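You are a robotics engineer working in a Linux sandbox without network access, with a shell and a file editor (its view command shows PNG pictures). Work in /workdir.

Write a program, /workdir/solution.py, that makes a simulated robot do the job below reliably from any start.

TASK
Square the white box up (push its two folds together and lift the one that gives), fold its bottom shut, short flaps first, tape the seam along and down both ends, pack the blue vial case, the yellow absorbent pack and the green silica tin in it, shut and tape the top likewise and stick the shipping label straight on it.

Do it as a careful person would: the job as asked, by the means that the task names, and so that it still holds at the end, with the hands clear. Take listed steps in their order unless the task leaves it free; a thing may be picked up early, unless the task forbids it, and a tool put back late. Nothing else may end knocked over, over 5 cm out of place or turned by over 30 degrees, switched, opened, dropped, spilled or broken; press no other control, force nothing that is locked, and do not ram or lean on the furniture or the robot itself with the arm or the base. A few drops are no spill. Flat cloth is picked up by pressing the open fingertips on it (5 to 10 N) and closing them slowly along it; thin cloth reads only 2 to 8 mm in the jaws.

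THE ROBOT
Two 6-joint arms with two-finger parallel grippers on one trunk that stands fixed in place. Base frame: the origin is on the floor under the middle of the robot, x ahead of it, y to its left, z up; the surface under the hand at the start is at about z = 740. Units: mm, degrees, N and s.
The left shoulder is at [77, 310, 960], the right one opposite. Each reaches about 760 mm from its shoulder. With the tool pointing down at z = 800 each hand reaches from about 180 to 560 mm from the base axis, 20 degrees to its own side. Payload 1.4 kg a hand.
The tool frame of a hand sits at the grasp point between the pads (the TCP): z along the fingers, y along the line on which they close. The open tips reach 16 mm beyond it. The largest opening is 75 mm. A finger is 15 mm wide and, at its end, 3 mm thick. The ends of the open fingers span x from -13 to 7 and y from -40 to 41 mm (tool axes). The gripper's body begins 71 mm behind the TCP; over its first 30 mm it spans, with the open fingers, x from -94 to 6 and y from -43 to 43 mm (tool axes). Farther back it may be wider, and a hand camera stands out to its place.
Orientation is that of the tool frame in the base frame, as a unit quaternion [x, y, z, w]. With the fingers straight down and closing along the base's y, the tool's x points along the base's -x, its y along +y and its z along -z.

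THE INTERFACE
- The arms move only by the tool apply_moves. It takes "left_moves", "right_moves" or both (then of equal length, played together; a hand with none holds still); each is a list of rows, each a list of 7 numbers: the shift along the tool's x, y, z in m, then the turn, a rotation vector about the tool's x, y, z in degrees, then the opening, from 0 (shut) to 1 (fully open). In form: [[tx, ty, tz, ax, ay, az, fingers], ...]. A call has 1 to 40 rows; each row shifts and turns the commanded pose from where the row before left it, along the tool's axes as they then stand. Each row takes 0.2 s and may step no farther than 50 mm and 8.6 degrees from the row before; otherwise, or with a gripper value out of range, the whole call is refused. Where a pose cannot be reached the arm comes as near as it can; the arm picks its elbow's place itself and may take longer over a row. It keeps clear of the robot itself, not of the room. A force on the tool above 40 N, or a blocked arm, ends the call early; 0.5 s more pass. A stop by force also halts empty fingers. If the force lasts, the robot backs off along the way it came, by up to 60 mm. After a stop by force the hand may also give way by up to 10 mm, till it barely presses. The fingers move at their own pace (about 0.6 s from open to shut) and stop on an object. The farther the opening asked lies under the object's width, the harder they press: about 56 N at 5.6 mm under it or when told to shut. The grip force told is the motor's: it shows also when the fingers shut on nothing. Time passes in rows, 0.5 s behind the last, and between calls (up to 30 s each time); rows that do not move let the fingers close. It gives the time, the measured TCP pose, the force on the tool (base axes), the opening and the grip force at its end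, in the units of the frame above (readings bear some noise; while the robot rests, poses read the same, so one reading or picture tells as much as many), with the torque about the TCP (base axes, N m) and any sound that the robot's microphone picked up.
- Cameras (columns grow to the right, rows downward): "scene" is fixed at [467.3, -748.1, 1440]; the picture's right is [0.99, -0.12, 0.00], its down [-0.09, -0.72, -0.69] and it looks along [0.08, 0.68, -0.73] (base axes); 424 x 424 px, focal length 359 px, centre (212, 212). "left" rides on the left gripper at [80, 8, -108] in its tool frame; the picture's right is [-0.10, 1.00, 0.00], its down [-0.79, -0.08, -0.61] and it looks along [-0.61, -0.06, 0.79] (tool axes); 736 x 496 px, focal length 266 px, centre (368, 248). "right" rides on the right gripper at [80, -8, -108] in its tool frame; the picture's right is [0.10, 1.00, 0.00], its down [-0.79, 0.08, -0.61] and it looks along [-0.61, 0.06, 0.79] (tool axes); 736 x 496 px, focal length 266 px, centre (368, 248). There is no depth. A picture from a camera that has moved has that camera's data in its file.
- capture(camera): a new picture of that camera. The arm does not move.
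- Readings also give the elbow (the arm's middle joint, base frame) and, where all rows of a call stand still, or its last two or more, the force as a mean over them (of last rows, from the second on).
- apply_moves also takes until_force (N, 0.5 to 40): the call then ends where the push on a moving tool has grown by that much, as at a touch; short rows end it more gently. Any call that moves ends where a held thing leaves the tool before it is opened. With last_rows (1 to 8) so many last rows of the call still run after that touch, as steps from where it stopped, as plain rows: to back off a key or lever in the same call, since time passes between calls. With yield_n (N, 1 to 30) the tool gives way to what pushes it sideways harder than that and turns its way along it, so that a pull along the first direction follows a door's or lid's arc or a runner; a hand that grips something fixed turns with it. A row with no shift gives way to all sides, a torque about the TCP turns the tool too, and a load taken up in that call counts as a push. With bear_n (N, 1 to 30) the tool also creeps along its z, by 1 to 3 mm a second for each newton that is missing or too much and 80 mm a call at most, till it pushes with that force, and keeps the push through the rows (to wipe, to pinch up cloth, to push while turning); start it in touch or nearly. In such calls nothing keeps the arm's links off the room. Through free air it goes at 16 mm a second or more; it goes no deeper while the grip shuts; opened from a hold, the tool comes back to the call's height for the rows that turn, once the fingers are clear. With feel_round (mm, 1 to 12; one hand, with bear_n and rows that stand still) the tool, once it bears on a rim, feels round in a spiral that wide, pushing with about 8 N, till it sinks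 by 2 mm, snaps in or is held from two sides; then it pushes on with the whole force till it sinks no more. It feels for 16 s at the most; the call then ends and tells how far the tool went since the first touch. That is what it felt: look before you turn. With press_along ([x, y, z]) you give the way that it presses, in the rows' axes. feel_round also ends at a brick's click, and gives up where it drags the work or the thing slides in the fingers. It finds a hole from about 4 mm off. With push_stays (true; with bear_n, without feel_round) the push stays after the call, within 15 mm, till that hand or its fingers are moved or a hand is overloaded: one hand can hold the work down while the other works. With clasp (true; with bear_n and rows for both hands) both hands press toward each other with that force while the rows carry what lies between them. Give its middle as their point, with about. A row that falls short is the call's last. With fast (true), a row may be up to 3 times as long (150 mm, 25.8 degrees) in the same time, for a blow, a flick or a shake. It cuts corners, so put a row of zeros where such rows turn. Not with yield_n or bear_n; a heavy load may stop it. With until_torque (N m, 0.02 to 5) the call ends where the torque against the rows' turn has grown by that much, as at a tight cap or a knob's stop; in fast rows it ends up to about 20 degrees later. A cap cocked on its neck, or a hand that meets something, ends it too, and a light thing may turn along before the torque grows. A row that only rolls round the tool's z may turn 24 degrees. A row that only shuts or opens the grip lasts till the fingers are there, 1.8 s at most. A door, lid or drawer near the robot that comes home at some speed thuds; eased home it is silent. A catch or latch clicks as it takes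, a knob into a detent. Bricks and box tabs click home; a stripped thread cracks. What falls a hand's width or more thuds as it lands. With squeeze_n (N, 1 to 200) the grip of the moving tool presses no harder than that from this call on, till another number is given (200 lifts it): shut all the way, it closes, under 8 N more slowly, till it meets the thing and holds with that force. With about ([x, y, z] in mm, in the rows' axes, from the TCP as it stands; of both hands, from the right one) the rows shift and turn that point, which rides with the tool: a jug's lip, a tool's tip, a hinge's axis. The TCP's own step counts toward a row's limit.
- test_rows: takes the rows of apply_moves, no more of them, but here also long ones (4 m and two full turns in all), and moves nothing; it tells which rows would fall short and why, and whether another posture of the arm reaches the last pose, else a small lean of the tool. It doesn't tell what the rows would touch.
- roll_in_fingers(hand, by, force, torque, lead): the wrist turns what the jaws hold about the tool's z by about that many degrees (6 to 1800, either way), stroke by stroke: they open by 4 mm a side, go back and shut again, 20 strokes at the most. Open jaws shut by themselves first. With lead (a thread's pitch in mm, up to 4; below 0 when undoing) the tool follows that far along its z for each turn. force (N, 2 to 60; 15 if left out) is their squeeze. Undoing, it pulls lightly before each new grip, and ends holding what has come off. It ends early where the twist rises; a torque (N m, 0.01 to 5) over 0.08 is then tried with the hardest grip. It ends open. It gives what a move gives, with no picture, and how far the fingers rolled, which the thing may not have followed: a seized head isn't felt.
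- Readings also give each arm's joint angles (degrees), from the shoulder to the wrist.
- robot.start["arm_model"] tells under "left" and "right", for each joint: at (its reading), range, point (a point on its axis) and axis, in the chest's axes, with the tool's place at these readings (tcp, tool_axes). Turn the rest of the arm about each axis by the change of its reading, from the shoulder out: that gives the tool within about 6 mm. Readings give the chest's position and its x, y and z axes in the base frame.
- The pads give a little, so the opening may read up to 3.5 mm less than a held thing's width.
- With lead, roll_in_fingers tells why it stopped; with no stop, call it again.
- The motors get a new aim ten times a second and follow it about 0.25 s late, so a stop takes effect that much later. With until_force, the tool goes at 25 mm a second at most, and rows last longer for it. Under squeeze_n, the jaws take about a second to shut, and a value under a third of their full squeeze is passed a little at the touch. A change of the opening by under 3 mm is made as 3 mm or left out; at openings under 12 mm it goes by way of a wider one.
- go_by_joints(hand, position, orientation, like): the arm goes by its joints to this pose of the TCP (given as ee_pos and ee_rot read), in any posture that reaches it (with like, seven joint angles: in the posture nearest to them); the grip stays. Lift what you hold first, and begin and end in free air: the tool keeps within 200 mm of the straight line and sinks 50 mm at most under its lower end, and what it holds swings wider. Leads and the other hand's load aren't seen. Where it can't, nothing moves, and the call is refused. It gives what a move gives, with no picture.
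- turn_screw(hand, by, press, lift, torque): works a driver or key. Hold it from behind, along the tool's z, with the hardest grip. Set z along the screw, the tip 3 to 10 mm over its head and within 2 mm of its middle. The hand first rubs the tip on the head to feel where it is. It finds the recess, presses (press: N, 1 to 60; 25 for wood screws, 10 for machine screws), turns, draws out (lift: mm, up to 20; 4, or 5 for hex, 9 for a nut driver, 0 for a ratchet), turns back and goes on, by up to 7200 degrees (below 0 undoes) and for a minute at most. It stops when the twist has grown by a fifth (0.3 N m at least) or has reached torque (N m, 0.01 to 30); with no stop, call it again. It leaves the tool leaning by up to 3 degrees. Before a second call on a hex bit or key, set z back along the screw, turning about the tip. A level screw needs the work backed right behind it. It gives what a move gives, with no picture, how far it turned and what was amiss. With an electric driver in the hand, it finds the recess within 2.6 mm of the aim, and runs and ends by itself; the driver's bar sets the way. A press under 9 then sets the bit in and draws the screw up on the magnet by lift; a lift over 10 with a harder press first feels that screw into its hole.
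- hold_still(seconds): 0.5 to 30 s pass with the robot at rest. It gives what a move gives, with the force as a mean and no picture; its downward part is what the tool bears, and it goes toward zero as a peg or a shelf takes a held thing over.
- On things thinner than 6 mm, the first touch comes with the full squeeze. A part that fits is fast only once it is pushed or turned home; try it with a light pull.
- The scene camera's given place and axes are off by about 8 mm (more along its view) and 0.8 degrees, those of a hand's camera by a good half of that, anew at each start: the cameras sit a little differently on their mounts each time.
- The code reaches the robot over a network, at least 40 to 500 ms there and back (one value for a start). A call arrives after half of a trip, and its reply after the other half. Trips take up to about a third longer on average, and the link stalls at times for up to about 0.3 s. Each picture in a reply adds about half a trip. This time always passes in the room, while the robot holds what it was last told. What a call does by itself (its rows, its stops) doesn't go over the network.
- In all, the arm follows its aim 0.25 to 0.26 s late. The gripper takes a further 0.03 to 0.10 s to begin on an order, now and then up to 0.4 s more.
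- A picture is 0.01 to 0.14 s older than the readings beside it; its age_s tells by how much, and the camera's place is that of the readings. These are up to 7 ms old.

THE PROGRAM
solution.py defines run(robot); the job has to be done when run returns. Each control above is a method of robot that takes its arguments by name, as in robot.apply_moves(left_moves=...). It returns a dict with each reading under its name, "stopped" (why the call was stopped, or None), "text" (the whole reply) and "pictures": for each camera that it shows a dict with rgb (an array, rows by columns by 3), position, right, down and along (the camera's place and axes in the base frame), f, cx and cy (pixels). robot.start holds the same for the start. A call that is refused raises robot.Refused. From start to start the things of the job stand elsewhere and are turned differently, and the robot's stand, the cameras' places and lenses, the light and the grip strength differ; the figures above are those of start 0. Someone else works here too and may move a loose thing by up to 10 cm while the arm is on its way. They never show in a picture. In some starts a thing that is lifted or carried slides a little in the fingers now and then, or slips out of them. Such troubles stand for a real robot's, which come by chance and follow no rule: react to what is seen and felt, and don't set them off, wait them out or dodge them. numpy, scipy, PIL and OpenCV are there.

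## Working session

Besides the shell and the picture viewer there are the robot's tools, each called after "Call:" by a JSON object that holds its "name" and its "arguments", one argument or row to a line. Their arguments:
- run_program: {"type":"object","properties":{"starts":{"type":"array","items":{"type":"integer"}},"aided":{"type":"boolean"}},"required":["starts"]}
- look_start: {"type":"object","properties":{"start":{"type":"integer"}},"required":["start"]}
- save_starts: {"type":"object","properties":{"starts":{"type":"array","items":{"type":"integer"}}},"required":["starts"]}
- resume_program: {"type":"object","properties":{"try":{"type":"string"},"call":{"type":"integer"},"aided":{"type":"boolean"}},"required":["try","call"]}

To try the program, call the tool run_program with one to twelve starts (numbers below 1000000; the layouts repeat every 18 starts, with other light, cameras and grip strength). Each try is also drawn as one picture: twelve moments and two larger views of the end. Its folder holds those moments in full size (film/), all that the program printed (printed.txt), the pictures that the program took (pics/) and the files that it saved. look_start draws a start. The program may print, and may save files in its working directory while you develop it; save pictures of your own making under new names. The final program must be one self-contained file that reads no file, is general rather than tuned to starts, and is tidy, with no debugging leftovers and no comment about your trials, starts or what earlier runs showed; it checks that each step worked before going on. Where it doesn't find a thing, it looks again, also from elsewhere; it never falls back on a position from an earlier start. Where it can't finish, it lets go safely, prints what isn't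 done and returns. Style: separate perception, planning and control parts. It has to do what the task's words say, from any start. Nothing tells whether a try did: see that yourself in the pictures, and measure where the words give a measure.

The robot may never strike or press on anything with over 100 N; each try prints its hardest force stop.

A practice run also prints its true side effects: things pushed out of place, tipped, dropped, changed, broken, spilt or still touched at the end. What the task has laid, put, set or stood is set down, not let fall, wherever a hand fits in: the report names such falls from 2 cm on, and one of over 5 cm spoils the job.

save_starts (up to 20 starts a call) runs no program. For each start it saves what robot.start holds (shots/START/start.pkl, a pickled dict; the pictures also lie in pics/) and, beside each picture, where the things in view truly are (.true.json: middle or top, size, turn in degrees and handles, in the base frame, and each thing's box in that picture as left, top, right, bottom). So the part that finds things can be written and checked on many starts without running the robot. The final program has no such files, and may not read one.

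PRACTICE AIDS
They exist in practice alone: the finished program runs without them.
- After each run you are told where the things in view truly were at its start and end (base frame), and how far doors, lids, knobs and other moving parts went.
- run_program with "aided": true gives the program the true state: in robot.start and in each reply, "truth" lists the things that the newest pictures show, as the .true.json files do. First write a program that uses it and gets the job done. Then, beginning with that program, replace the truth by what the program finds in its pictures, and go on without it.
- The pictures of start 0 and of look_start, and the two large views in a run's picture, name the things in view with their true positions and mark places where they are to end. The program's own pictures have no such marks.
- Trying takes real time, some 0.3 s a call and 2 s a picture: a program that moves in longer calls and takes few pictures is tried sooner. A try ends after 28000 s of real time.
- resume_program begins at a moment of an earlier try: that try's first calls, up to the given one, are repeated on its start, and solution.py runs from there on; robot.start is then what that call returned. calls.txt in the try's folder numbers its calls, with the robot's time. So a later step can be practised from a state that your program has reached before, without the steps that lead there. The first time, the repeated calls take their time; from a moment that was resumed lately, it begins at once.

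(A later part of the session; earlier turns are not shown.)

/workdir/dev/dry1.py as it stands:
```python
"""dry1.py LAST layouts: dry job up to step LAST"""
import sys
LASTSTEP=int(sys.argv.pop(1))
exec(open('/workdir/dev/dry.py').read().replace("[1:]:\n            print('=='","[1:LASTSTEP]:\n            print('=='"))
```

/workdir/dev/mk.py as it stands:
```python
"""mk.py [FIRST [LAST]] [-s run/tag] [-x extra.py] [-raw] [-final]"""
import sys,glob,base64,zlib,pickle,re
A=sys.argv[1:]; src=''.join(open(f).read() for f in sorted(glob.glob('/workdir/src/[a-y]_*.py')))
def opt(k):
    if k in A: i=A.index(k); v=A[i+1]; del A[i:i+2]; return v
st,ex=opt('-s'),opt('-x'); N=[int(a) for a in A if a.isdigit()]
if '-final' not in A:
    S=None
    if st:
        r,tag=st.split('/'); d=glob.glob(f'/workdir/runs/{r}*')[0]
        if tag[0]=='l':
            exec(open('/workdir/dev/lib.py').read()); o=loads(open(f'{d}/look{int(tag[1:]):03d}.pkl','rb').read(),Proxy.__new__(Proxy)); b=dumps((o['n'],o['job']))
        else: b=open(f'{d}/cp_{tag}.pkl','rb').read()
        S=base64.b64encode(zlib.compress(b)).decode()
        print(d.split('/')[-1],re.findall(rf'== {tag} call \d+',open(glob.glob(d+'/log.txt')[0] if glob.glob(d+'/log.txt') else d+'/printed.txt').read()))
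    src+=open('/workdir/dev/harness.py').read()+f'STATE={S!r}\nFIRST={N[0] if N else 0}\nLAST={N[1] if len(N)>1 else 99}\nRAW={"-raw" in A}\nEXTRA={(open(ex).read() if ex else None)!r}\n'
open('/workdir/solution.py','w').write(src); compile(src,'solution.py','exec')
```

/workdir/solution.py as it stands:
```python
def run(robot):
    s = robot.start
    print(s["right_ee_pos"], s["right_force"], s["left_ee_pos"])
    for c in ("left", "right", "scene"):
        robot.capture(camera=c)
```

```bash
cd /workdir; export OMP_NUM_THREADS=1; ls -d runs/130* runs/132* ; (time python dev/dry1.py 3 r130_start68 r130_start69 r130_start70 r130_start71 r130_start72 r130_start73 r130_start74 r130_start75 r130_start76 > v/d1.txt 2>&1) & (python dev/dry1.py 3 r130_start77 r132_start78 r132_start79 r132_start80 r132_start81 r132_start82 r132_start83 r132_start84 r132_start85 > v/d2.txt 2>&1); wait; cut -c1-220 v/d1.txt | head -120
```

```text
runs/130_start68
runs/130_start69
runs/130_start70
runs/130_start71
runs/130_start72
runs/130_start73
runs/130_start74
runs/130_start75
runs/130_start76
runs/130_start77
runs/132_start78
runs/132_start79
runs/132_start80
runs/132_start81
runs/132_start82
runs/132_start83
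runs/132_start84
runs/132_start85
270 -615 635 ['(468,-112,7)', '(514,349,24)', '(353,207,-90)', '(321,-315,1)', '(614,-448,-6)', '(473,180,-8)', '(656,23,8)']
START r130_start68
== 1 square the box up 1 2
   here (468,-112,7) body1@clear14=17 feeder/3@draw25=20
 opening ->(489,-200,5) w3.4 6s  marg2@then30=3
 dragging  w4.8 1s  pe gun/3@shift7=5
 opening  w3.4 0s  marg2@then30=3
== 2 stand the box on end 20 61
   here (482,-124,95) fing1@take2=9 marg2@ready0=15 fing2@take2=9 xtures/0@take1=13
 standing_up ->(512,-52,91) w4.1 15s  fing1@take2=4 marg2@ready0=3 fing2@take2=4 xtures/0@ready0=4
 shifting  w3.9 0s  eaflet/3@shift6=4
 standing_up  w4.1 1s  fing1@take2=4 marg2@ready0=3 fing2@take2=4 xtures/0@ready0=4
DONE r130_start68 49 110 25
265 -480 765 ['(446,42,-1)', '(637,208,-33)', '(344,286,-94)', '(346,-223,-0)', '(509,-290,9)', '(598,380,-1)', '(748,37,-1)']
START r130_start69
== 1 square the box up 1 2
   here (446,42,-1) marg1@then30=4 xtures/0@then30=3 feeder/3@draw25=10
 opening ->(475,24,19) w3.1 10s  xtures/0@then30=3
 dragging  w0.0 0s  
 opening  w3.1 1s ['pack'] xtures/0@then30=3
 setting_aside  w0.0 0s  
 opening  w3.1 0s  xtures/0@then30=3
== 2 stand the box on end 32 82
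   here (450,96,109) fing1@take2=5 fing2@take2=5 xtures/0@ready0=26
 standing_up ->(546,-31,90) w2.3 6s  
 shifting  w0.5 0s  
 standing_up  w2.1 1s  
DONE r130_start69 61 132 20
320 -620 640 ['(474,-142,-17)', '(440,351,-72)', '(389,152,-30)', '(399,-365,-1)', '(675,-413,-2)', '(736,214,-16)', '(765,-90,-12)']
START r130_start70
== 1 square the box up 1 2
 opening  w2.8 3s ['pack', ' tin'] 
 setting_aside  w0.0 0s  
 opening  w2.8 2s [' tin'] 
 setting_aside  w0.0 0s  
 opening  w2.8 0s  
== 2 stand the box on end 37 86
   here (496,-69,73) fing1@take2=8 fing2@take2=8 xtures/1@ready0=11
 standing_up ->(552,-4,90) w1.4 8s  
 shifting  w0.0 0s  
 standing_up  w1.4 0s  
DONE r130_start70 66 135 16
260 -630 625 ['(422,-132,-13)', '(431,222,3)', '(313,230,-70)', '(337,-354,-0)', '(573,-423,4)', '(591,185,13)', '(694,-134,-1)']
START r130_start71
== 1 square the box up 1 2
   here (422,-132,-13) body1@clear14=16 xtures/1@then30=3 feeder/3@draw25=11
 opening ->(487,-120,24) w3.1 12s  marg1@then30=3 xtures/0@then30=3
 dragging  w5.1 1s  eaflet/3@shift7=5
 opening  w3.1 0s  marg1@then30=3 xtures/0@then30=3
== 2 stand the box on end 20 63
   here (456,-51,114) marg1@ready0=11 fing1@take2=4 marg2@ready0=10 fing2@take2=4 xtures/0@ready0=27
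 standing_up ->(543,-28,87) w1.9 9s  
 shifting  w3.7 1s  feeder/3@shift3=4
 standing_up  w1.4 1s  
DONE r130_start71 49 114 29
350 -690 560 ['(525,-169,27)', '(519,99,-55)', '(471,270,-25)', '(432,-383,-0)', '(647,-504,25)', '(669,171,3)', '(832,-186,3)']
START r130_start72
== 1 square the box up 1 2
 opening  w3.1 2s ['case'] xtures/0@then30=3
 setting_aside  w1.0 0s  
 opening  w3.1 0s  xtures/0@then30=3
== 2 stand the box on end 25 71
   here (491,-101,117) marg1@ready0=11 fing1@take2=5 fing2@take2=5 xtures/0@ready0=17
 standing_up ->(546,-32,89) w2.2 7s  
 shifting  w1.7 0s  
 standing_up  w1.7 2s  
DONE r130_start72 54 122 15
365 -575 675 ['(515,-71,-8)', '(462,377,42)', '(455,213,38)', '(447,-351,2)', '(701,-336,-3)', '(769,275,1)', '(806,-42,7)']
START r130_start73
== 1 square the box up 1 2
 opening  w2.6 2s ['pack'] 
 setting_aside  w0.0 0s  
 opening  w2.6 0s  
== 2 stand the box on end 25 68
   here (526,4,82) xtures/1@ready0=8
 standing_up ->(553,-13,89) w1.8 11s  
 shifting  w0.0 0s  
 standing_up  w1.8 1s  
DONE r130_start73 54 115 16
310 -640 615 ['(506,-94,21)', '(428,161,-0)', '(469,276,-63)', '(458,-363,-1)', '(551,-479,6)', '(617,304,13)', '(694,-142,13)']
START r130_start74
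== 1 square the box up 1 2
 opening  w2.9 2s ['case'] 
 setting_aside  w1.4 0s  
 opening  w2.9 0s  
== 2 stand the box on end 25 69
   here (479,-23,111) fing1@take2=4 marg2@ready0=6 fing2@take2=4 xtures/0@ready0=20
 standing_up ->(538,-130,104) w4.1 16s  fing1@take2=4 marg2@take1=4 fing2@take2=4
 shifting  w1.4 0s  
 standing_up  w4.1 1s  fing1@take2=4 marg2@take1=4 fing2@take2=4
DONE r130_start74 55 122 21
360 -480 765 ['(496,49,9)', '(476,336,79)', '(554,503,23)', '(482,-207,1)', '(732,-288,20)', '(695,327,-32)', '(835,127,2)']
START r130_start75
== 1 square the box up 1 2
 opening  w2.9 2s ['case'] 
 setting_aside  w0.0 0s  
 opening  w2.9 0s  
== 2 stand the box on end 25 66
   here (484,124,99) marg1@ready0=10 fing1@take2=6 fing2@take2=6 xtures/0@take1=18
 standing_up ->(552,-3,90) w1.5 8s  
 shifting  w0.0 0s  
 standing_up  w2.0 2s  
DONE r130_start75 54 117 14
310 -620 630 ['(497,-95,1)', '(487,284,-88)', '(488,155,-99)', '(406,-364,1)', '(571,-426,11)', '(639,249,1)', '(800,-89,1)']
START r130_start76
== 1 square the box up 1 2
   here (497,-95,1) feeder/3@draw25=9
 opening ->(497,-120,-3) w3.0 12s ['pack'] body1@clear14=3
 setting_aside  w0.1 0s  
   here (497,-95,1) feeder/3@draw25=9
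 opening ->(525,-122,-7) w2.3 11s  
 dragging  w0.2 0s  
 opening  w2.3 0s  
== 2 stand the box on end 32 84
 standing_up  w3.4 2s  xtures/1@ready0=3
DONE r130_start76 54 119 28
real	3m4.627s
user	2m56.289s
sys	0m0.297s
```

```bash
cd /workdir; cut -c1-200 v/d2.txt | grep -v "^ standing_up\|^ shifting\|setting_aside" | head -90; python dev/mk.py 0 3
```

```text
255 -510 740 ['(412,-30,-15)', '(519,473,83)', '(326,277,0)', '(335,-236,-0)', '(598,-309,15)', '(603,290,31)', '(758,-3,-1)']
START r130_start77
== 1 square the box up 1 2
   here (412,-30,-15) marg1@then30=3 body1@clear14=7 xtures/1@then30=3 feeder/3@draw25=8
 opening ->(459,-6,17) w3.2 27s  xtures/0@then30=3
 dragging  w1.5 1s  
 opening  w3.2 0s  xtures/0@then30=3
== 2 stand the box on end 20 62
   here (437,67,107) marg1@swing12=5 fing1@take2=9 fing2@take2=9 xtures/0@ready0=30
DONE r130_start77 49 112 35
265 -575 670 ['(445,-52,-1)', '(597,172,14)', '(342,218,-65)', '(346,-317,0)', '(509,-384,9)', '(596,286,-1)', '(747,-57,-1)']
START r132_start78
== 1 square the box up 1 2
   here (445,-52,-1) feeder/3@draw25=10
 opening ->(511,-96,21) w2.9 17s  
 dragging  w1.2 0s  
 opening  w2.9 1s ['case'] 
 drawing_in  w0.0 0s  
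 opening  w2.9 2s ['case'] 
 opening  w2.9 0s  
== 2 stand the box on end 38 95
   here (484,-24,111) fing1@take2=5 marg2@ready0=5 fing2@take2=5 xtures/0@ready0=18
DONE r132_start78 67 144 41
305 -560 695 ['(463,-19,-17)', '(481,267,-74)', '(368,262,-11)', '(423,-244,0)', '(602,-327,1)', '(628,288,11)', '(742,87,-2)']
START r132_start79
== 1 square the box up 1 2
   here (463,-19,-17) body1@clear14=17 feeder/3@draw25=12
 opening ->(451,-85,-13) w2.9 27s [' tin'] 
   here (463,-19,-17) body1@clear14=17 feeder/3@draw25=12
 opening ->(480,-79,4) w3.8 6s  feeder/3@draw25=4
 dragging  w2.9 0s  
 opening  w3.8 0s  feeder/3@draw25=4
== 2 stand the box on end 32 80
   here (475,-3,94) fing1@take2=7 fing2@take2=7 xtures/0@take1=18
DONE r132_start79 61 128 46
260 -560 695 ['(437,-70,-21)', '(358,246,71)', '(457,442,-23)', '(319,-283,0)', '(605,-393,-5)', '(505,277,20)', '(697,68,8)']
START r132_start80
== 1 square the box up 1 2
   here (437,-70,-21) body1@clear14=6 feeder/3@draw25=10
 opening ->(501,-105,-0) w2.9 4s  
 dragging  w0.0 0s  
 opening  w2.9 0s  
== 2 stand the box on end 20 62
   here (501,-29,90) fing1@take2=4 fing2@take2=4 xtures/1@ready0=12
DONE r132_start80 49 109 16
325 -630 620 ['(465,-112,-11)', '(535,155,-78)', '(432,158,-9)', '(506,-331,1)', '(603,-485,9)', '(626,292,13)', '(699,-135,6)']
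START r132_start81
== 1 square the box up 1 2
 opening  w2.8 1s ['case', 'pack'] 
 opening  w2.8 1s ['pack'] 
 opening  w2.8 0s  
== 2 stand the box on end 37 80
   here (479,-37,79) fing1@take2=8 fing2@take2=8 xtures/1@ready0=17
DONE r132_start81 66 130 20
345 -510 750 ['(515,1,-19)', '(495,378,-25)', '(426,268,-13)', '(425,-266,2)', '(689,-342,-5)', '(738,322,-1)', '(836,5,9)']
START r132_start82
== 1 square the box up 1 2
 opening  w2.6 2s ['pack'] 
 opening  w2.6 0s  
== 2 stand the box on end 25 67
DONE r132_start82 48 105 6
300 -470 790 ['(532,96,12)', '(483,452,16)', '(368,376,-56)', '(524,-157,-0)', '(605,-267,22)', '(640,444,12)', '(744,142,-5)']
START r132_start83
== 1 square the box up 1 2
   here (532,96,12) marg1@draw20=16 marg2@draw21=16 feeder/3@draw25=8
 opening ->(522,80,-13) w2.3 22s  
 dragging  w0.2 1s [' tin'] 
 dragging  w0.2 0s  
 opening  w2.3 1s  
== 2 stand the box on end 32 76
DONE r132_start83 67 130 28
255 -670 580 ['(435,-148,1)', '(414,198,85)', '(317,263,8)', '(343,-416,-0)', '(508,-480,11)', '(577,194,1)', '(737,-145,0)']
START r132_start84
== 1 square the box up 1 2
   here (435,-148,1) xtures/0@then30=3 feeder/3@draw25=10
 opening ->(496,-173,7) w5.5 8s  body1@clear14=4 marg2@then30=3 pe gun/1@sound1=3 feeder/3@draw25=5
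 dragging  w1.5 0s  
 opening  w5.5 2s  marg2@then30=3 feeder/3@draw25=5
== 2 stand the box on end 20 63
   here (487,-98,97) fing1@take2=6 marg2@ready0=13 fing2@take2=6 xtures/0@take1=14
DONE r132_start84 49 112 17
305 -460 790 ['(437,93,-1)', '(494,463,72)', '(369,366,-92)', '(396,-220,-0)', '(605,-237,28)', '(653,328,-4)', '(764,105,-1)']
START r132_start85
== 1 square the box up 1 2
   here (437,93,-1) marg1@then30=4 xtures/0@then30=4 feeder/3@draw25=7
 opening ->(468,22,8) w2.9 16s  
 dragging  w0.0 1s [' tin'] 
 dragging  w0.0 0s  
 opening  w2.9 0s  
== 2 stand the box on end 32 76
```

Call:
{"name": "run_program", "arguments": {
  "starts": [123,68,71,77,83,84]
}}

```text
start 123: the program ran to its end; ended at 226 s after 98 calls; force stops 0; side effects: none; picture: runs/147_start123/film.png
truly, at the start (base frame, mm): white box middle [445.0, 125.0, 742.0], turned -90.0 degrees; blue vial case middle [632.0, 219.0, 759.0], turned 148.0 degrees; white box inside top [400.0, 125.0, 818.0], turned -90.0 degrees; yellow absorbent pack middle [339.0, 291.0, 755.0], turned -93.0 degrees; green silica tin middle [350.0, -215.0, 758.0], turned -90.0 degrees; shipping label middle [565.0, 390.0, 815.0], turned -90.0 degrees; white box back bottom flap middle [356.0, -25.0, 751.0], turned to 0.0 degrees (shut 90.0, open 0.0); white box right bottom flap middle [360.0, -60.0, 744.0], turned to -0.0 degrees (shut 90.0, open 0.0); white box front bottom flap middle [356.0, 125.0, 742.0], turned to 0.0 degrees (shut 90.0, open 0.0); white box back wall middle [445.0, -25.0, 751.0], turned to 178.0 degrees (shut 90.0, open 0.0); white box right wall middle [445.0, -60.0, 744.0], turned to 2.0 degrees (shut 90.0, open 0.0); white box left bottom flap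 middle [360.0, 160.0, 748.0], turned to 0.0 degrees (shut 90.0, open 0.0); white box left wall middle [445.0, 160.0, 748.0], turned to 2.0 degrees (shut 90.0, open 0.0); white box back top flap middle [534.0, -25.0, 751.0], turned to 0.0 degrees (shut 90.0, open 0.0); white box right top flap middle [530.0, -60.0, 744.0], turned to -0.0 degrees (shut 90.0, open 0.0); white box front top flap middle [534.0, 125.0, 742.0], turned to 0.0 degrees (shut 90.0, open 0.0)
truly, at the end (base frame, mm): white box middle [311.0, 4.0, 866.0], turned -93.0 degrees; blue vial case middle [632.0, 219.0, 759.0], turned 148.0 degrees; white box inside top [388.0, -1.0, 911.0], turned -93.0 degrees; yellow absorbent pack middle [339.0, 291.0, 755.0], turned -93.0 degrees; green silica tin middle [350.0, -215.0, 758.0], turned -90.0 degrees; shipping label middle [565.0, 390.0, 815.0], turned -90.0 degrees; white box right bottom flap middle [381.0, -113.0, 951.0], turned to 0.8 degrees (shut 90.0, open 0.0); white box left bottom flap middle [395.0, 110.0, 951.0], turned to 0.2 degrees (shut 90.0, open 0.0); white box back bottom flap middle [465.0, -8.0, 955.0], turned to 0.0 degrees (shut 90.0, open 0.0); white box front bottom flap middle [312.0, 4.0, 955.0], turned to 0.3 degrees (shut 90.0, open 0.0); white box right wall middle [381.0, -114.0, 866.0], turned to 89.0 degrees (shut 90.0, open 0.0); white box left wall middle [395.0, 110.0, 866.0], turned to 89.0 degrees (shut 90.0, open 0.0); white box back wall middle [465.0, -8.0, 866.0], turned to 91.0 degrees (shut 90.0, open 0.0); white box right top flap middle [381.0, -114.0, 782.0], turned to -0.0 degrees (shut 90.0, open 0.0); white box left top flap middle [395.0, 110.0, 782.0], turned to 0.0 degrees (shut 90.0, open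 0.0); white box back top flap middle [464.0, -8.0, 778.0], turned to 1.1 degrees (shut 90.0, open 0.0)
truly, parts that move: white box back bottom flap turns from 90 (shut) to 0 (open) degrees: 0 at the start, 0 to 0 on the way, 0 at the end; white box right bottom flap turns from 90 (shut) to 0 (open) degrees: -0 at the start, -0 to 0.8 on the way, 0.8 at the end; white box front bottom flap turns from 90 (shut) to 0 (open) degrees: 0 at the start, 0 to 0.3 on the way, 0.3 at the end; white box back wall turns from 90 (shut) to 0 (open) degrees: 178 at the start, 45.9 to 178 on the way, 91 at the end; white box right wall turns from 90 (shut) to 0 (open) degrees: 2 at the start, 2 to 134.1 on the way, 89 at the end; white box left bottom flap turns from 90 (shut) to 0 (open) degrees: 0 at the start, -0.7 to 1 on the way, 0.2 at the end; white box left wall turns from 90 (shut) to 0 (open) degrees: 2 at the start, 2 to 134.1 on the way, 89 at the end; white box back top flap turns from 90 (shut) to 0 (open) degrees: 0 at the start, 0 to 5.5 on the way, 1.1 at the end
[98] END cpu 63

start 68: the program ran to its end; ended at 247 s after 99 calls; force stops 0; side effects: none; picture: runs/147_start68/film.png
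truly, at the start (base frame, mm): white box middle [455.0, -44.0, 742.0], turned -83.0 degrees; blue vial case middle [514.0, 340.0, 759.0], turned 24.0 degrees; white box inside top [410.0, -49.0, 818.0], turned -83.0 degrees; yellow absorbent pack middle [352.0, 200.0, 755.0], turned -90.0 degrees; green silica tin middle [313.0, -319.0, 758.0], turned -84.0 degrees; shipping label middle [446.0, 176.0, 815.0], turned -99.0 degrees; white box front bottom flap middle [366.0, -55.0, 742.0], turned to 0.0 degrees (shut 90.0, open 0.0); white box left bottom flap middle [366.0, -19.0, 748.0], turned to 0.0 degrees (shut 90.0, open 0.0); white box back bottom flap middle [384.0, -203.0, 751.0], turned to 0.0 degrees (shut 90.0, open 0.0); white box left wall middle [451.0, -9.0, 748.0], turned to 2.0 degrees (shut 90.0, open 0.0); white box right bottom flap middle [392.0, -238.0, 744.0], turned to -0.0 degrees (shut 90.0, open 0.0); white box back wall middle [472.0, -193.0, 751.0], turned to 178.0 degrees (shut 90.0, open 0.0); white box right wall middle [476.0, -228.0, 744.0], turned to 2.0 degrees (shut 90.0, open 0.0); white box left top flap middle [535.0, 1.0, 748.0], turned to 0.0 degrees (shut 90.0, open 0.0); white box front top flap middle [543.0, -34.0, 742.0], turned to 0.0 degrees (shut 90.0, open 0.0); white box back top flap middle [560.0, -183.0, 751.0], turned to 0.0 degrees (shut 90.0, open 0.0)
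truly, at the end (base frame, mm): white box middle [337.0, -14.0, 866.0], turned -93.0 degrees; blue vial case middle [514.0, 340.0, 759.0], turned 24.0 degrees; white box inside top [414.0, -18.0, 911.0], turned -93.0 degrees; yellow absorbent pack middle [352.0, 200.0, 755.0], turned -90.0 degrees; green silica tin middle [313.0, -319.0, 758.0], turned -84.0 degrees; shipping label middle [446.0, 176.0, 815.0], turned -99.0 degrees; white box left bottom flap middle [420.0, 91.0, 951.0], turned to 0.5 degrees (shut 90.0, open 0.0); white box right bottom flap middle [408.0, -132.0, 951.0], turned to 0.2 degrees (shut 90.0, open 0.0); white box front bottom flap middle [337.0, -14.0, 955.0], turned to 0.0 degrees (shut 90.0, open 0.0); white box left wall middle [420.0, 91.0, 866.0], turned to 88.0 degrees (shut 90.0, open 0.0); white box right wall middle [408.0, -132.0, 866.0], turned to 88.0 degrees (shut 90.0, open 0.0); white box back bottom flap middle [490.0, -27.0, 955.0], turned to 1.2 degrees (shut 90.0, open 0.0); white box back wall middle [490.0, -27.0, 866.0], turned to 92.0 degrees (shut 90.0, open 0.0); white box left top flap middle [420.0, 91.0, 782.0], turned to -0.0 degrees (shut 90.0, open 0.0); white box right top flap middle [408.0, -131.0, 782.0], turned to 1.4 degrees (shut 90.0, open 0.0); label feeder middle [471.0, 172.0, 777.0], turned -99.0 degrees
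truly, parts that move: white box front bottom flap turns from 90 (shut) to 0 (open) degrees: 0 at the start, 0 to 0 on the way, 0 at the end; white box left bottom flap turns from 90 (shut) to 0 (open) degrees: 0 at the start, -2.8 to 0.5 on the way, 0.5 at the end; white box back bottom flap turns from 90 (shut) to 0 (open) degrees: 0 at the start, 0 to 1.7 on the way, 1.2 at the end; white box left wall turns from 90 (shut) to 0 (open) degrees: 2 at the start, 2 to 131.3 on the way, 88 at the end; white box right bottom flap turns from 90 (shut) to 0 (open) degrees: -0 at the start, -0 to 2.3 on the way, 0.2 at the end; white box back wall turns from 90 (shut) to 0 (open) degrees: 178 at the start, 48.7 to 178 on the way, 92 at the end; white box right wall turns from 90 (shut) to 0 (open) degrees: 2 at the start, 2 to 131.3 on the way, 88 at the end; white box left top flap turns from 90 (shut) to 0 (open) degrees: 0 at the start, 0 to 0 on the way, -0 at the end
[99] END cpu 62

start 71: the program ran to its end; ended at 334 s after 136 calls; force stops 0; side effects: none; picture: runs/147_start71/film.png
truly, at the start (base frame, mm): white box middle [447.0, -57.0, 742.0], turned -103.0 degrees; blue vial case middle [435.0, 223.0, 759.0], turned -177.0 degrees; white box inside top [404.0, -47.0, 818.0], turned -103.0 degrees; yellow absorbent pack middle [318.0, 228.0, 755.0], turned -69.0 degrees; green silica tin middle [348.0, -351.0, 758.0], turned -92.0 degrees; shipping label middle [570.0, 182.0, 815.0], turned -77.0 degrees; white box left bottom flap middle [372.0, -4.0, 748.0], turned to 0.0 degrees (shut 90.0, open 0.0); white box back bottom flap middle [328.0, -183.0, 751.0], turned to 0.0 degrees (shut 90.0, open 0.0); white box front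 bottom flap middle [361.0, -37.0, 742.0], turned to 0.0 degrees (shut 90.0, open 0.0); white box right bottom flap middle [324.0, -219.0, 744.0], turned to -0.0 degrees (shut 90.0, open 0.0); white box left wall middle [455.0, -22.0, 748.0], turned to 2.0 degrees (shut 90.0, open 0.0); label feeder middle [595.0, 188.0, 777.0], turned -77.0 degrees; white box back wall middle [414.0, -203.0, 751.0], turned to 178.0 degrees (shut 90.0, open 0.0); white box right wall middle [407.0, -237.0, 744.0], turned to 2.0 degrees (shut 90.0, open 0.0); white box left top flap middle [538.0, -41.0, 748.0], turned to 0.0 degrees (shut 90.0, open 0.0); white box front top flap middle [534.0, -76.0, 742.0], turned to 0.0 degrees (shut 90.0, open 0.0)
truly, at the end (base frame, mm): white box middle [327.0, 25.0, 866.0], turned -98.0 degrees; blue vial case middle [435.0, 223.0, 759.0], turned -177.0 degrees; white box inside top [403.0, 13.0, 911.0], turned -98.0 degrees; yellow absorbent pack middle [318.0, 228.0, 755.0], turned -69.0 degrees; shipping label middle [570.0, 182.0, 815.0], turned -77.0 degrees; white box left bottom flap middle [419.0, 121.0, 951.0], turned to 0.3 degrees (shut 90.0, open 0.0); white box right bottom flap middle [386.0, -100.0, 951.0], turned to 0.5 degrees (shut 90.0, open 0.0); white box back bottom flap middle [478.0, -3.0, 955.0], turned to 0.0 degrees (shut 90.0, open 0.0); white box front bottom flap middle [327.0, 25.0, 955.0], turned to 0.0 degrees (shut 90.0, open 0.0); white box left wall middle [419.0, 121.0, 866.0], turned to 87.9 degrees (shut 90.0, open 0.0); white box right wall middle [386.0, -100.0, 866.0], turned to 87.9 degrees (shut 90.0, open 0.0); white box back wall middle [478.0, -3.0, 866.0], turned to 92.1 degrees (shut 90.0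, open 0.0); white box left top flap middle [419.0, 121.0, 782.0], turned to 0.0 degrees (shut 90.0, open 0.0); white box right top flap middle [386.0, -100.0, 782.0], turned to 0.0 degrees (shut 90.0, open 0.0); white box back top flap middle [478.0, -3.0, 778.0], turned to 0.5 degrees (shut 90.0, open 0.0); white box front top flap middle [328.0, 24.0, 778.0], turned to 1.3 degrees (shut 90.0, open 0.0)
truly, parts that move: white box left bottom flap turns from 90 (shut) to 0 (open) degrees: 0 at the start, -1.6 to 0.4 on the way, 0.3 at the end; white box back bottom flap turns from 90 (shut) to 0 (open) degrees: 0 at the start, 0 to 0.1 on the way, 0 at the end; white box front bottom flap turns from 90 (shut) to 0 (open) degrees: 0 at the start, 0 to 0 on the way, 0 at the end; white box right bottom flap turns from 90 (shut) to 0 (open) degrees: -0 at the start, -0 to 1 on the way, 0.5 at the end; white box left wall turns from 90 (shut) to 0 (open) degrees: 2 at the start, 2 to 131.4 on the way, 87.9 at the end; white box back wall turns from 90 (shut) to 0 (open) degrees: 178 at the start, 48.6 to 178 on the way, 92.1 at the end; white box right wall turns from 90 (shut) to 0 (open) degrees: 2 at the start, 2 to 89.9 on the way, 87.9 at the end; white box left top flap turns from 90 (shut) to 0 (open) degrees: 0 at the start, 0 to 0 on the way, 0 at the end
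[136] END cpu 100

start 77: the program ran to its end; ended at 246 s after 99 calls; force stops 0; side effects: none; picture: runs/147_start77/film.png
truly, at the start (base frame, mm): white box middle [438.0, 32.0, 742.0], turned -107.0 degrees; blue vial case middle [534.0, 458.0, 759.0], turned 82.0 degrees; white box inside top [396.0, 45.0, 818.0], turned -107.0 degrees; yellow absorbent pack middle [338.0, 268.0, 755.0], turned 180.0 degrees; green silica tin middle [335.0, -242.0, 758.0], turned -113.0 degrees; shipping label middle [591.0, 262.0, 815.0], turned -60.0 degrees; white box back bottom flap middle [310.0, -86.0, 751.0], turned to 0.0 degrees (shut 90.0, open 0.0); white box right bottom flap middle [304.0, -120.0, 744.0], turned to -0.0 degrees (shut 90.0, open 0.0); white box front bottom flap middle [353.0, 58.0, 742.0], turned to 0.0 degrees (shut 90.0, open 0.0); white box left bottom flap middle [367.0, 90.0, 748.0], turned to 0.0 degrees (shut 90.0, open 0.0); white box back wall middle [395.0, -111.0, 751.0], turned to 178.0 degrees (shut 90.0, open 0.0); white box right wall middle [385.0, -145.0, 744.0], turned to 2.0 degrees (shut 90.0, open 0.0); white box left wall middle [448.0, 66.0, 748.0], turned to 2.0 degrees (shut 90.0, open 0.0); white box back top flap middle [480.0, -137.0, 751.0], turned to 0.0 degrees (shut 90.0, open 0.0); white box right top flap middle [467.0, -169.0, 744.0], turned to -0.0 degrees (shut 90.0, open 0.0); white box front top flap middle [523.0, 7.0, 742.0], turned to 0.0 degrees (shut 90.0, open 0.0)
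truly, at the end (base frame, mm): white box middle [332.0, -32.0, 866.0], turned -86.0 degrees; blue vial case middle [534.0, 458.0, 759.0], turned 82.0 degrees; white box inside top [409.0, -27.0, 911.0], turned -86.0 degrees; yellow absorbent pack middle [338.0, 268.0, 755.0], turned 180.0 degrees; green silica tin middle [335.0, -242.0, 758.0], turned -113.0 degrees; shipping label middle [591.0, 262.0, 815.0], turned -60.0 degrees; white box left bottom flap middle [401.0, 82.0, 951.0], turned to -0.4 degrees (shut 90.0, open 0.0); white box right bottom flap middle [416.0, -140.0, 951.0], turned to 0.8 degrees (shut 90.0, open 0.0); white box back bottom flap middle [486.0, -27.0, 955.0], turned to 0.0 degrees (shut 90.0, open 0.0); white box front bottom flap middle [333.0, -32.0, 955.0], turned to 1.2 degrees (shut 90.0, open 0.0); white box left wall middle [401.0, 82.0, 866.0], turned to 87.8 degrees (shut 90.0, open 0.0); white box right wall middle [417.0, -141.0, 866.0], turned to 87.8 degrees (shut 90.0, open 0.0); white box back wall middle [486.0, -27.0, 866.0], turned to 92.2 degrees (shut 90.0, open 0.0); white box left top flap middle [401.0, 81.0, 782.0], turned to 1.3 degrees (shut 90.0, open 0.0); white box right top flap middle [416.0, -141.0, 782.0], turned to -0.0 degrees (shut 90.0, open 0.0); white box back top flap middle [485.0, -27.0, 778.0], turned to 1.3 degrees (shut 90.0, open 0.0)
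truly, parts that move: white box back bottom flap turns from 90 (shut) to 0 (open) degrees: 0 at the start, 0 to 0 on the way, 0 at the end; white box right bottom flap turns from 90 (shut) to 0 (open) degrees: -0 at the start, -0.7 to 0.9 on the way, 0.8 at the end; white box front bottom flap turns from 90 (shut) to 0 (open) degrees: 0 at the start, 0 to 1.4 on the way, 1.2 at the end; white box left bottom flap turns from 90 (shut) to 0 (open) degrees: 0 at the start, -0.4 to 1.4 on the way, -0.4 at the end; white box back wall turns from 90 (shut) to 0 (open) degrees: 178 at the start, 50.8 to 178 on the way, 92.2 at the end; white box right wall turns from 90 (shut) to 0 (open) degrees: 2 at the start, 2 to 129.2 on the way, 87.8 at the end; white box left wall turns from 90 (shut) to 0 (open) degrees: 2 at the start, 2 to 129.2 on the way, 87.8 at the end; white box back top flap turns from 90 (shut) to 0 (open) degrees: 0 at the start, -0.4 to 3.7 on the way, 1.3 at the end
[99] END cpu 52

start 83: the program ran to its end; ended at 314 s after 126 calls; force stops 0; side effects: none; picture: runs/147_start83/film.png
truly, at the start (base frame, mm): white box middle [522.0, 157.0, 742.0], turned -80.0 degrees; blue vial case middle [495.0, 439.0, 759.0], turned -166.0 degrees; white box inside top [478.0, 149.0, 818.0], turned -80.0 degrees; yellow absorbent pack middle [380.0, 366.0, 755.0], turned -58.0 degrees; green silica tin middle [520.0, -168.0, 758.0], turned -86.0 degrees; shipping label middle [627.0, 423.0, 815.0], turned -80.0 degrees; white box back bottom flap middle [462.0, -6.0, 751.0], turned to 0.0 degrees (shut 90.0, open 0.0); white box front bottom flap middle [435.0, 141.0, 742.0], turned to 0.0 degrees (shut 90.0, open 0.0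); white box right bottom flap middle [472.0, -40.0, 744.0], turned to -0.0 degrees (shut 90.0, open 0.0); white box left bottom flap middle [432.0, 176.0, 748.0], turned to 0.0 degrees (shut 90.0, open 0.0); white box back wall middle [549.0, 10.0, 751.0], turned to 178.0 degrees (shut 90.0, open 0.0); white box left wall middle [516.0, 192.0, 748.0], turned to 2.0 degrees (shut 90.0, open 0.0); white box left top flap middle [599.0, 207.0, 748.0], turned to 0.0 degrees (shut 90.0, open 0.0); white box back top flap middle [637.0, 26.0, 751.0], turned to 0.0 degrees (shut 90.0, open 0.0); white box front top flap middle [610.0, 173.0, 742.0], turned to 0.0 degrees (shut 90.0, open 0.0)
truly, at the end (base frame, mm): white box middle [331.0, -26.0, 866.0], turned -86.0 degrees; blue vial case middle [495.0, 439.0, 759.0], turned -166.0 degrees; white box inside top [408.0, -22.0, 911.0], turned -86.0 degrees; yellow absorbent pack middle [380.0, 366.0, 755.0], turned -58.0 degrees; green silica tin middle [342.0, -423.0, 758.0], turned -89.0 degrees; shipping label middle [627.0, 423.0, 815.0], turned -80.0 degrees; white box right bottom flap middle [414.0, -135.0, 951.0], turned to 1.4 degrees (shut 90.0, open 0.0); white box left bottom flap middle [401.0, 88.0, 951.0], turned to -0.7 degrees (shut 90.0, open 0.0); white box back bottom flap middle [485.0, -22.0, 955.0], turned to 0.0 degrees (shut 90.0, open 0.0); white box front bottom flap middle [331.0, -26.0, 955.0], turned to 0.4 degrees (shut 90.0, open 0.0); white box right wall middle [415.0, -136.0, 866.0], turned to 88.1 degrees (shut 90.0, open 0.0); white box left wall middle [401.0, 88.0, 866.0], turned to 88.1 degrees (shut 90.0, open 0.0); white box back wall middle [485.0, -22.0, 866.0], turned to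 91.9 degrees (shut 90.0, open 0.0); white box right top flap middle [415.0, -136.0, 782.0], turned to -0.0 degrees (shut 90.0, open 0.0); white box left top flap middle [401.0, 88.0, 782.0], turned to 0.0 degrees (shut 90.0, open 0.0); white box back top flap middle [484.0, -22.0, 778.0], turned to 0.6 degrees (shut 90.0, open 0.0)
truly, parts that move: white box back bottom flap turns from 90 (shut) to 0 (open) degrees: 0 at the start, 0 to 0 on the way, 0 at the end; white box front bottom flap turns from 90 (shut) to 0 (open) degrees: 0 at the start, 0 to 0.4 on the way, 0.4 at the end; white box right bottom flap turns from 90 (shut) to 0 (open) degrees: -0 at the start, -2.3 to 1.4 on the way, 1.4 at the end; white box left bottom flap turns from 90 (shut) to 0 (open) degrees: 0 at the start, -1.2 to 1.7 on the way, -0.7 at the end; white box back wall turns from 90 (shut) to 0 (open) degrees: 178 at the start, 51.6 to 178 on the way, 91.9 at the end; white box left wall turns from 90 (shut) to 0 (open) degrees: 2 at the start, 2 to 128.4 on the way, 88.1 at the end; white box left top flap turns from 90 (shut) to 0 (open) degrees: 0 at the start, 0 to 0 on the way, 0 at the end; white box back top flap turns from 90 (shut) to 0 (open) degrees: 0 at the start, 0 to 7.4 on the way, 0.6 at the end
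[126] END cpu 69

start 84: the program ran to its end; ended at 223 s after 97 calls; force stops 0; side effects: none; picture: runs/147_start84/film.png
truly, at the start (base frame, mm): white box middle [445.0, -75.0, 742.0], turned -90.0 degrees; blue vial case middle [428.0, 196.0, 759.0], turned 84.0 degrees; white box inside top [400.0, -75.0, 818.0], turned -90.0 degrees; yellow absorbent pack middle [333.0, 262.0, 755.0], turned -173.0 degrees; green silica tin middle [350.0, -415.0, 758.0], turned -90.0 degrees; shipping label middle [565.0, 190.0, 815.0], turned -90.0 degrees; white box back bottom flap middle [356.0, -225.0, 751.0], turned to 0.0 degrees (shut 90.0, open 0.0); white box front bottom flap middle [356.0, -75.0, 742.0], turned to 0.0 degrees (shut 90.0, open 0.0); white box left bottom flap middle [360.0, -40.0, 748.0], turned to 0.0 degrees (shut 90.0, open 0.0); white box back wall middle [445.0, -225.0, 751.0], turned to 178.0 degrees (shut 90.0, open 0.0); white box left wall middle [445.0, -40.0, 748.0], turned to 2.0 degrees (shut 90.0, open 0.0); white box right wall middle [445.0, -260.0, 744.0], turned to 2.0 degrees (shut 90.0, open 0.0); white box back top flap middle [534.0, -225.0, 751.0], turned to 0.0 degrees (shut 90.0, open 0.0); white box front top flap middle [534.0, -75.0, 742.0], turned to 0.0 degrees (shut 90.0, open 0.0); white box left top flap middle [530.0, -40.0, 748.0], turned to 0.0 degrees (shut 90.0, open 0.0); label feeder middle [591.0, 190.0, 777.0], turned -90.0 degrees
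truly, at the end (base frame, mm): white box middle [324.0, -5.0, 866.0], turned -85.0 degrees; blue vial case middle [428.0, 196.0, 759.0], turned 84.0 degrees; white box inside top [400.0, 2.0, 911.0], turned -85.0 degrees; yellow absorbent pack middle [333.0, 262.0, 755.0], turned -173.0 degrees; green silica tin middle [350.0, -415.0, 758.0], turned -90.0 degrees; shipping label middle [565.0, 190.0, 815.0], turned -90.0 degrees; white box left bottom flap middle [390.0, 109.0, 951.0], turned to -1.5 degrees (shut 90.0, open 0.0); white box right bottom flap middle [411.0, -114.0, 951.0], turned to 1.1 degrees (shut 90.0, open 0.0); white box front bottom flap middle [324.0, -5.0, 955.0], turned to 0.3 degrees (shut 90.0, open 0.0); white box back bottom flap middle [477.0, -2.0, 955.0], turned to 0.0 degrees (shut 90.0, open 0.0); white box left wall middle [390.0, 108.0, 866.0], turned to 85.4 degrees (shut 90.0, open 0.0); white box right wall middle [411.0, -115.0, 866.0], turned to 85.4 degrees (shut 90.0, open 0.0); white box back wall middle [477.0, -2.0, 866.0], turned to 94.6 degrees (shut 90.0, open 0.0); white box left top flap middle [390.0, 108.0, 782.0], turned to -0.0 degrees (shut 90.0, open 0.0); white box right top flap middle [411.0, -115.0, 782.0], turned to -0.0 degrees (shut 90.0, open 0.0); white box front top flap middle [325.0, -5.0, 778.0], turned to 1.5 degrees (shut 90.0, open 0.0)
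truly, parts that move: white box back bottom flap turns from 90 (shut) to 0 (open) degrees: 0 at the start, 0 to 0 on the way, 0 at the end; white box front bottom flap turns from 90 (shut) to 0 (open) degrees: 0 at the start, 0 to 0.3 on the way, 0.3 at the end; white box left bottom flap turns from 90 (shut) to 0 (open) degrees: 0 at the start, -1.6 to 0.6 on the way, -1.5 at the end; white box back wall turns from 90 (shut) to 0 (open) degrees: 178 at the start, 59.2 to 178 on the way, 94.6 at the end; white box left wall turns from 90 (shut) to 0 (open) degrees: 2 at the start, 2 to 120.8 on the way, 85.4 at the end; white box right wall turns from 90 (shut) to 0 (open) degrees: 2 at the start, 2 to 120.8 on the way, 85.4 at the end; white box back top flap turns from 90 (shut) to 0 (open) degrees: 0 at the start, 0 to 6.5 on the way, 1 at the end; white box front top flap turns from 90 (shut) to 0 (open) degrees: 0 at the start, 0 to 9.8 on the way, 1.5 at the end
[97] END cpu 48
```

```bash
cd /workdir; for s in 123 68 71 77 83 84; do echo "== $s"; cut -c1-170 runs/147_start$s/log.txt | sed -n 1,60p | grep -v "^ *look\|calib" | head -50; done 2>&1 | head -150
```

```text
== 123
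== 0 call 0 t=0
   find the things
== 1 call 29 t=50
   square the box up
 opening ->(514,-8,19) w2.8 29s  
 dragging  w3.2 0s  pe gun/3@shift7=3
 opening  w3.7 0s  pe gun/1@sound1=4
  [48] at box (513,-3,18) T  0s
  [61] box (485,55,107) tip90 lean7 [0,0,0,0] T  3s
== 2 call 61 t=152
   stand the box on end
 standing_up ->(546,-31,90) w2.3 3s  
 shifting  w0.0 0s  
  [67] box (485,54,107) tip90 lean7 [0,0,0,0] T  1s
  [74] box (549,-31,89) tip90 lean9 [0,0,0,0] T  1s
 standing_up  w2.4 1s  
  [80] box (551,-33,89) tip90 lean8 [0,0,0,0] T  1s
  [98] box (390,-6,86) tip0 lean1 [0,0,0,0] T  1s
== 3 call 98 t=225
END cpu 63
== 68
== 0 call 0 t=0
   find the things
== 1 call 29 t=50
   square the box up
 opening ->(509,-198,4) w3.1 12s  marg2@then30=3
 dragging  w5.5 1s  pe gun/3@shift7=5
  [35] pe gun NOT FOUND, guess (613,-449,-6) T  1s
 opening  w2.8 1s  
  [48] pe gun NOT FOUND, guess (613,-449,-6) T  1s
  [48] at box (521,-195,-1) T  1s
  [65] feeder (473,180,-8) T  0s
  [65] box (523,-138,90) tip90 lean8 [0,0,0,0] T  2s
== 2 call 65 t=163
   stand the box on end
 standing_up ->(518,-38,94) w4.1 10s  fing1@take2=4 fing2@take2=4 xtures/0@ready0=4
 shifting  w1.7 0s  
  [71] box (523,-139,90) tip90 lean8 [0,0,0,0] T  4s
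  [78] feeder (484,172,-9) T  0s
  [78] box (518,-49,94) tip90 lean8 [0,0,0,0] T  4s
 standing_up  w4.1 1s  fing1@take2=4 marg2@ready0=3 fing2@take2=4 xtures/0@ready0=4
  [84] box (519,-49,93) tip90 lean8 [0,0,0,0] T  1s
  [99] feeder (473,179,-9) T  0s
  [99] box (417,-15,87) tip0 lean1 [0,0,0,0] T  1s
== 3 call 99 t=246
END cpu 62
== 71
== 0 call 0 t=0
   find the things
== 1 call 29 t=52
   square the box up
 opening ->(469,-170,2) w6.6 33s [' tin'] marg2@then30=3 feeder/3@draw25=7
 setting_aside  w0.0 0s  
  [51] ca tin (311,-551,0) T  0s
 opening ->(462,-172,2) w6.1 16s  marg2@then30=3 feeder/3@draw25=6
 dragging  w3.4 0s  pe gun/3@shift7=3
  [57] at box (423,-131,-13) T  0s
  [64] at box (459,-168,1) T  1s
 opening ->(487,-119,25) w3.1 9s  marg1@then30=3 xtures/0@then30=3
 dragging  w3.7 0s  eaflet/3@shift7=4
  [70] at box (458,-167,1) T  0s
  [77] at box (486,-122,24) T  0s
 opening  w3.1 1s  marg1@then30=3 marg2@then30=3 xtures/0@then30=3
  [83] at box (490,-121,24) T  0s
  [102] box (462,-67,113) tip90 lean10 [0,0,0,0] T  3s
== 2 call 102 t=253
   stand the box on end
 standing_up ->(541,-33,84) w4.0 9s  fing1@take2=4 fing2@take2=4
 shifting  w3.1 1s  eaflet/3@shift6=3
  [108] box (462,-66,113) tip90 lean10 [0,0,0,0] T  1s
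  [115] box (550,-29,84) tip90 lean8 [0,0,0,0] T  1s
 standing_up  w4.3 1s  fing1@take2=4 fing2@take2=4
  [121] box (549,-32,84) tip90 lean9 [0,0,0,0] T  1s
  [136] box (395,7,81) tip0 lean2 [0,0,0,0] T  1s
== 3 call 136 t=333
END cpu 100
== 77
== 0 call 0 t=0
   find the things
== 1 call 29 t=53
   square the box up
 opening ->(471,-1,20) w3.1 14s  xtures/0@then30=3
 dragging  w2.0 1s  
 opening  w3.3 0s  xtures/0@then30=3 feeder/3@clear14=3
  [48] at box (473,-1,16) T  0s
  [61] box (404,43,81) tip90 lean13 [0,0,0,0] T  7s
== 2 call 61 t=158
   stand the box on end
 standing_up ->(570,3,97) w1.0 5s  
 shifting  w1.3 0s  
  [67] box (403,45,82) tip90 lean14 [0,0,0,0] T  1s
  [74] box (576,-7,97) tip90 lean13 [0,0,0,0] T  1s
 standing_up  w1.0 0s  
  [80] box (575,-7,97) tip90 lean13 [0,0,0,0] T  2s
  [99] box (404,-19,95) tip0 lean1 [0,0,0,0] T  1s
== 3 call 99 t=244
END cpu 52
== 83
== 0 call 0 t=0
   find the things
== 1 call 29 t=60
   square the box up
 opening ->(484,4,10) w2.9 25s [' tin'] 
 setting_aside  w1.9 0s  
 setting_aside  w0.0 0s  
  [57] ca tin (353,-419,-21) T  0s
 opening ->(473,21,1) w2.9 7s  
 dragging  w0.1 0s  
  [63] at box (532,94,12) T  0s
  [70] at box (478,24,-2) T  1s
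 opening  w3.2 1s  marg1@then30=3
  [76] at box (478,24,-2) T  1s
  [91] box (492,70,93) tip90 lean13 [0,0,0,0] T  3s
== 2 call 91 t=230
   stand the box on end
 standing_up ->(565,42,101) w3.5 5s  fing1@take2=4 fing2@take2=4
 shifting  w1.8 0s  
  [97] box (492,70,94) tip90 lean13 [0,0,0,0] T  1s
  [104] box (574,32,100) tip90 lean13 [0,0,0,0] T  1s
 standing_up  w3.5 1s  fing1@take2=4 fing2@take2=4
  [110] box (574,33,100) tip90 lean13 [0,0,0,0] T  1s
  [126] box (406,-13,94) tip0 lean1 [0,0,0,0] T  1s
== 3 call 126 t=312
END cpu 69
== 84
== 0 call 0 t=0
   find the things
== 1 call 29 t=49
   square the box up
 opening ->(509,-190,22) w3.1 11s  xtures/0@then30=3
 dragging  w1.5 0s  
 opening  w5.3 0s  feeder/3@draw25=5
  [48] at box (511,-183,20) T  1s
  [61] box (493,-151,109) tip90 lean18 [0,0,0,0] T  3s
== 2 call 61 t=146
   stand the box on end
 standing_up ->(539,-25,90) w1.6 6s  
 shifting  w2.1 1s  
  [67] box (495,-152,109) tip90 lean18 [0,0,0,0] T  1s
  [74] box (536,-41,90) tip90 lean8 [0,0,0,0] T  1s
 standing_up  w1.6 1s  
  [80] box (536,-49,89) tip90 lean20 [0,0,0,0] T  1s
  [97] box (388,-1,95) tip0 lean4 [0,0,0,0] T  1s
== 3 call 97 t=222
END cpu 48
```

```bash
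cd /workdir; cat dev/x3.py; ls runs/147_start77 | head -30; sed -n 48,62p runs/147_start77/moves.txt | cut -c1-260; echo; sed -n 48,62p runs/147_start84/moves.txt | cut -c1-260; echo; sed -n 48,62p runs/147_start123/moves.txt | cut -c1-260
```

```text
import os
def trial(job,down,side):
    A=job.arms
    recipe=job.prepare(opening.given(height=UPPER_LAYER),FLAT) if False else None
job=JOB
_op=opening.write
def op2(*a,**k):
    s=_op(*a,**k)
    def press(p,f):
        a=p.aims['right']; return p._replace(aims={**p.aims,'right':a._replace(push=unit(a.push)*f)})
    s['raise'][-1]=press(s['raise'][-1],DOWN_)
    s['shear'][-1]=press(s['shear'][-1],DOWN_)
    return s
opening.write=op2
DOWN_=5
script=job.lift_fold(); job.bench.put(script.result)
def tb(tag):
    job.eyes.look('scene'); T=R_.truth; print(tag,'front',T.get('white box',{}).get('centre'),'wall',T.get('white box right wall',{}).get('now'),'miss',job.arms.miss('right'),'push',job.arms.pushing('right',job.arms.aim['right'].at))
job.arms.follow(script['raise'],5); tb('raised')
job.arms.follow(script['clear'],5); tb('cleared')
job.travel(left=REST['left']); tb('away')
job.arms.follow(script['shear'],6); tb('sheared')
calls.txt
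cp_0.pkl
cp_1.pkl
cp_2.pkl
cp_3.pkl
film
film.png
log.txt
look035.pkl
look042.pkl
look048.pkl
look061.pkl
look067.pkl
look074.pkl
look080.pkl
look099.pkl
moves.txt
pics
printed.txt
solution.py
```

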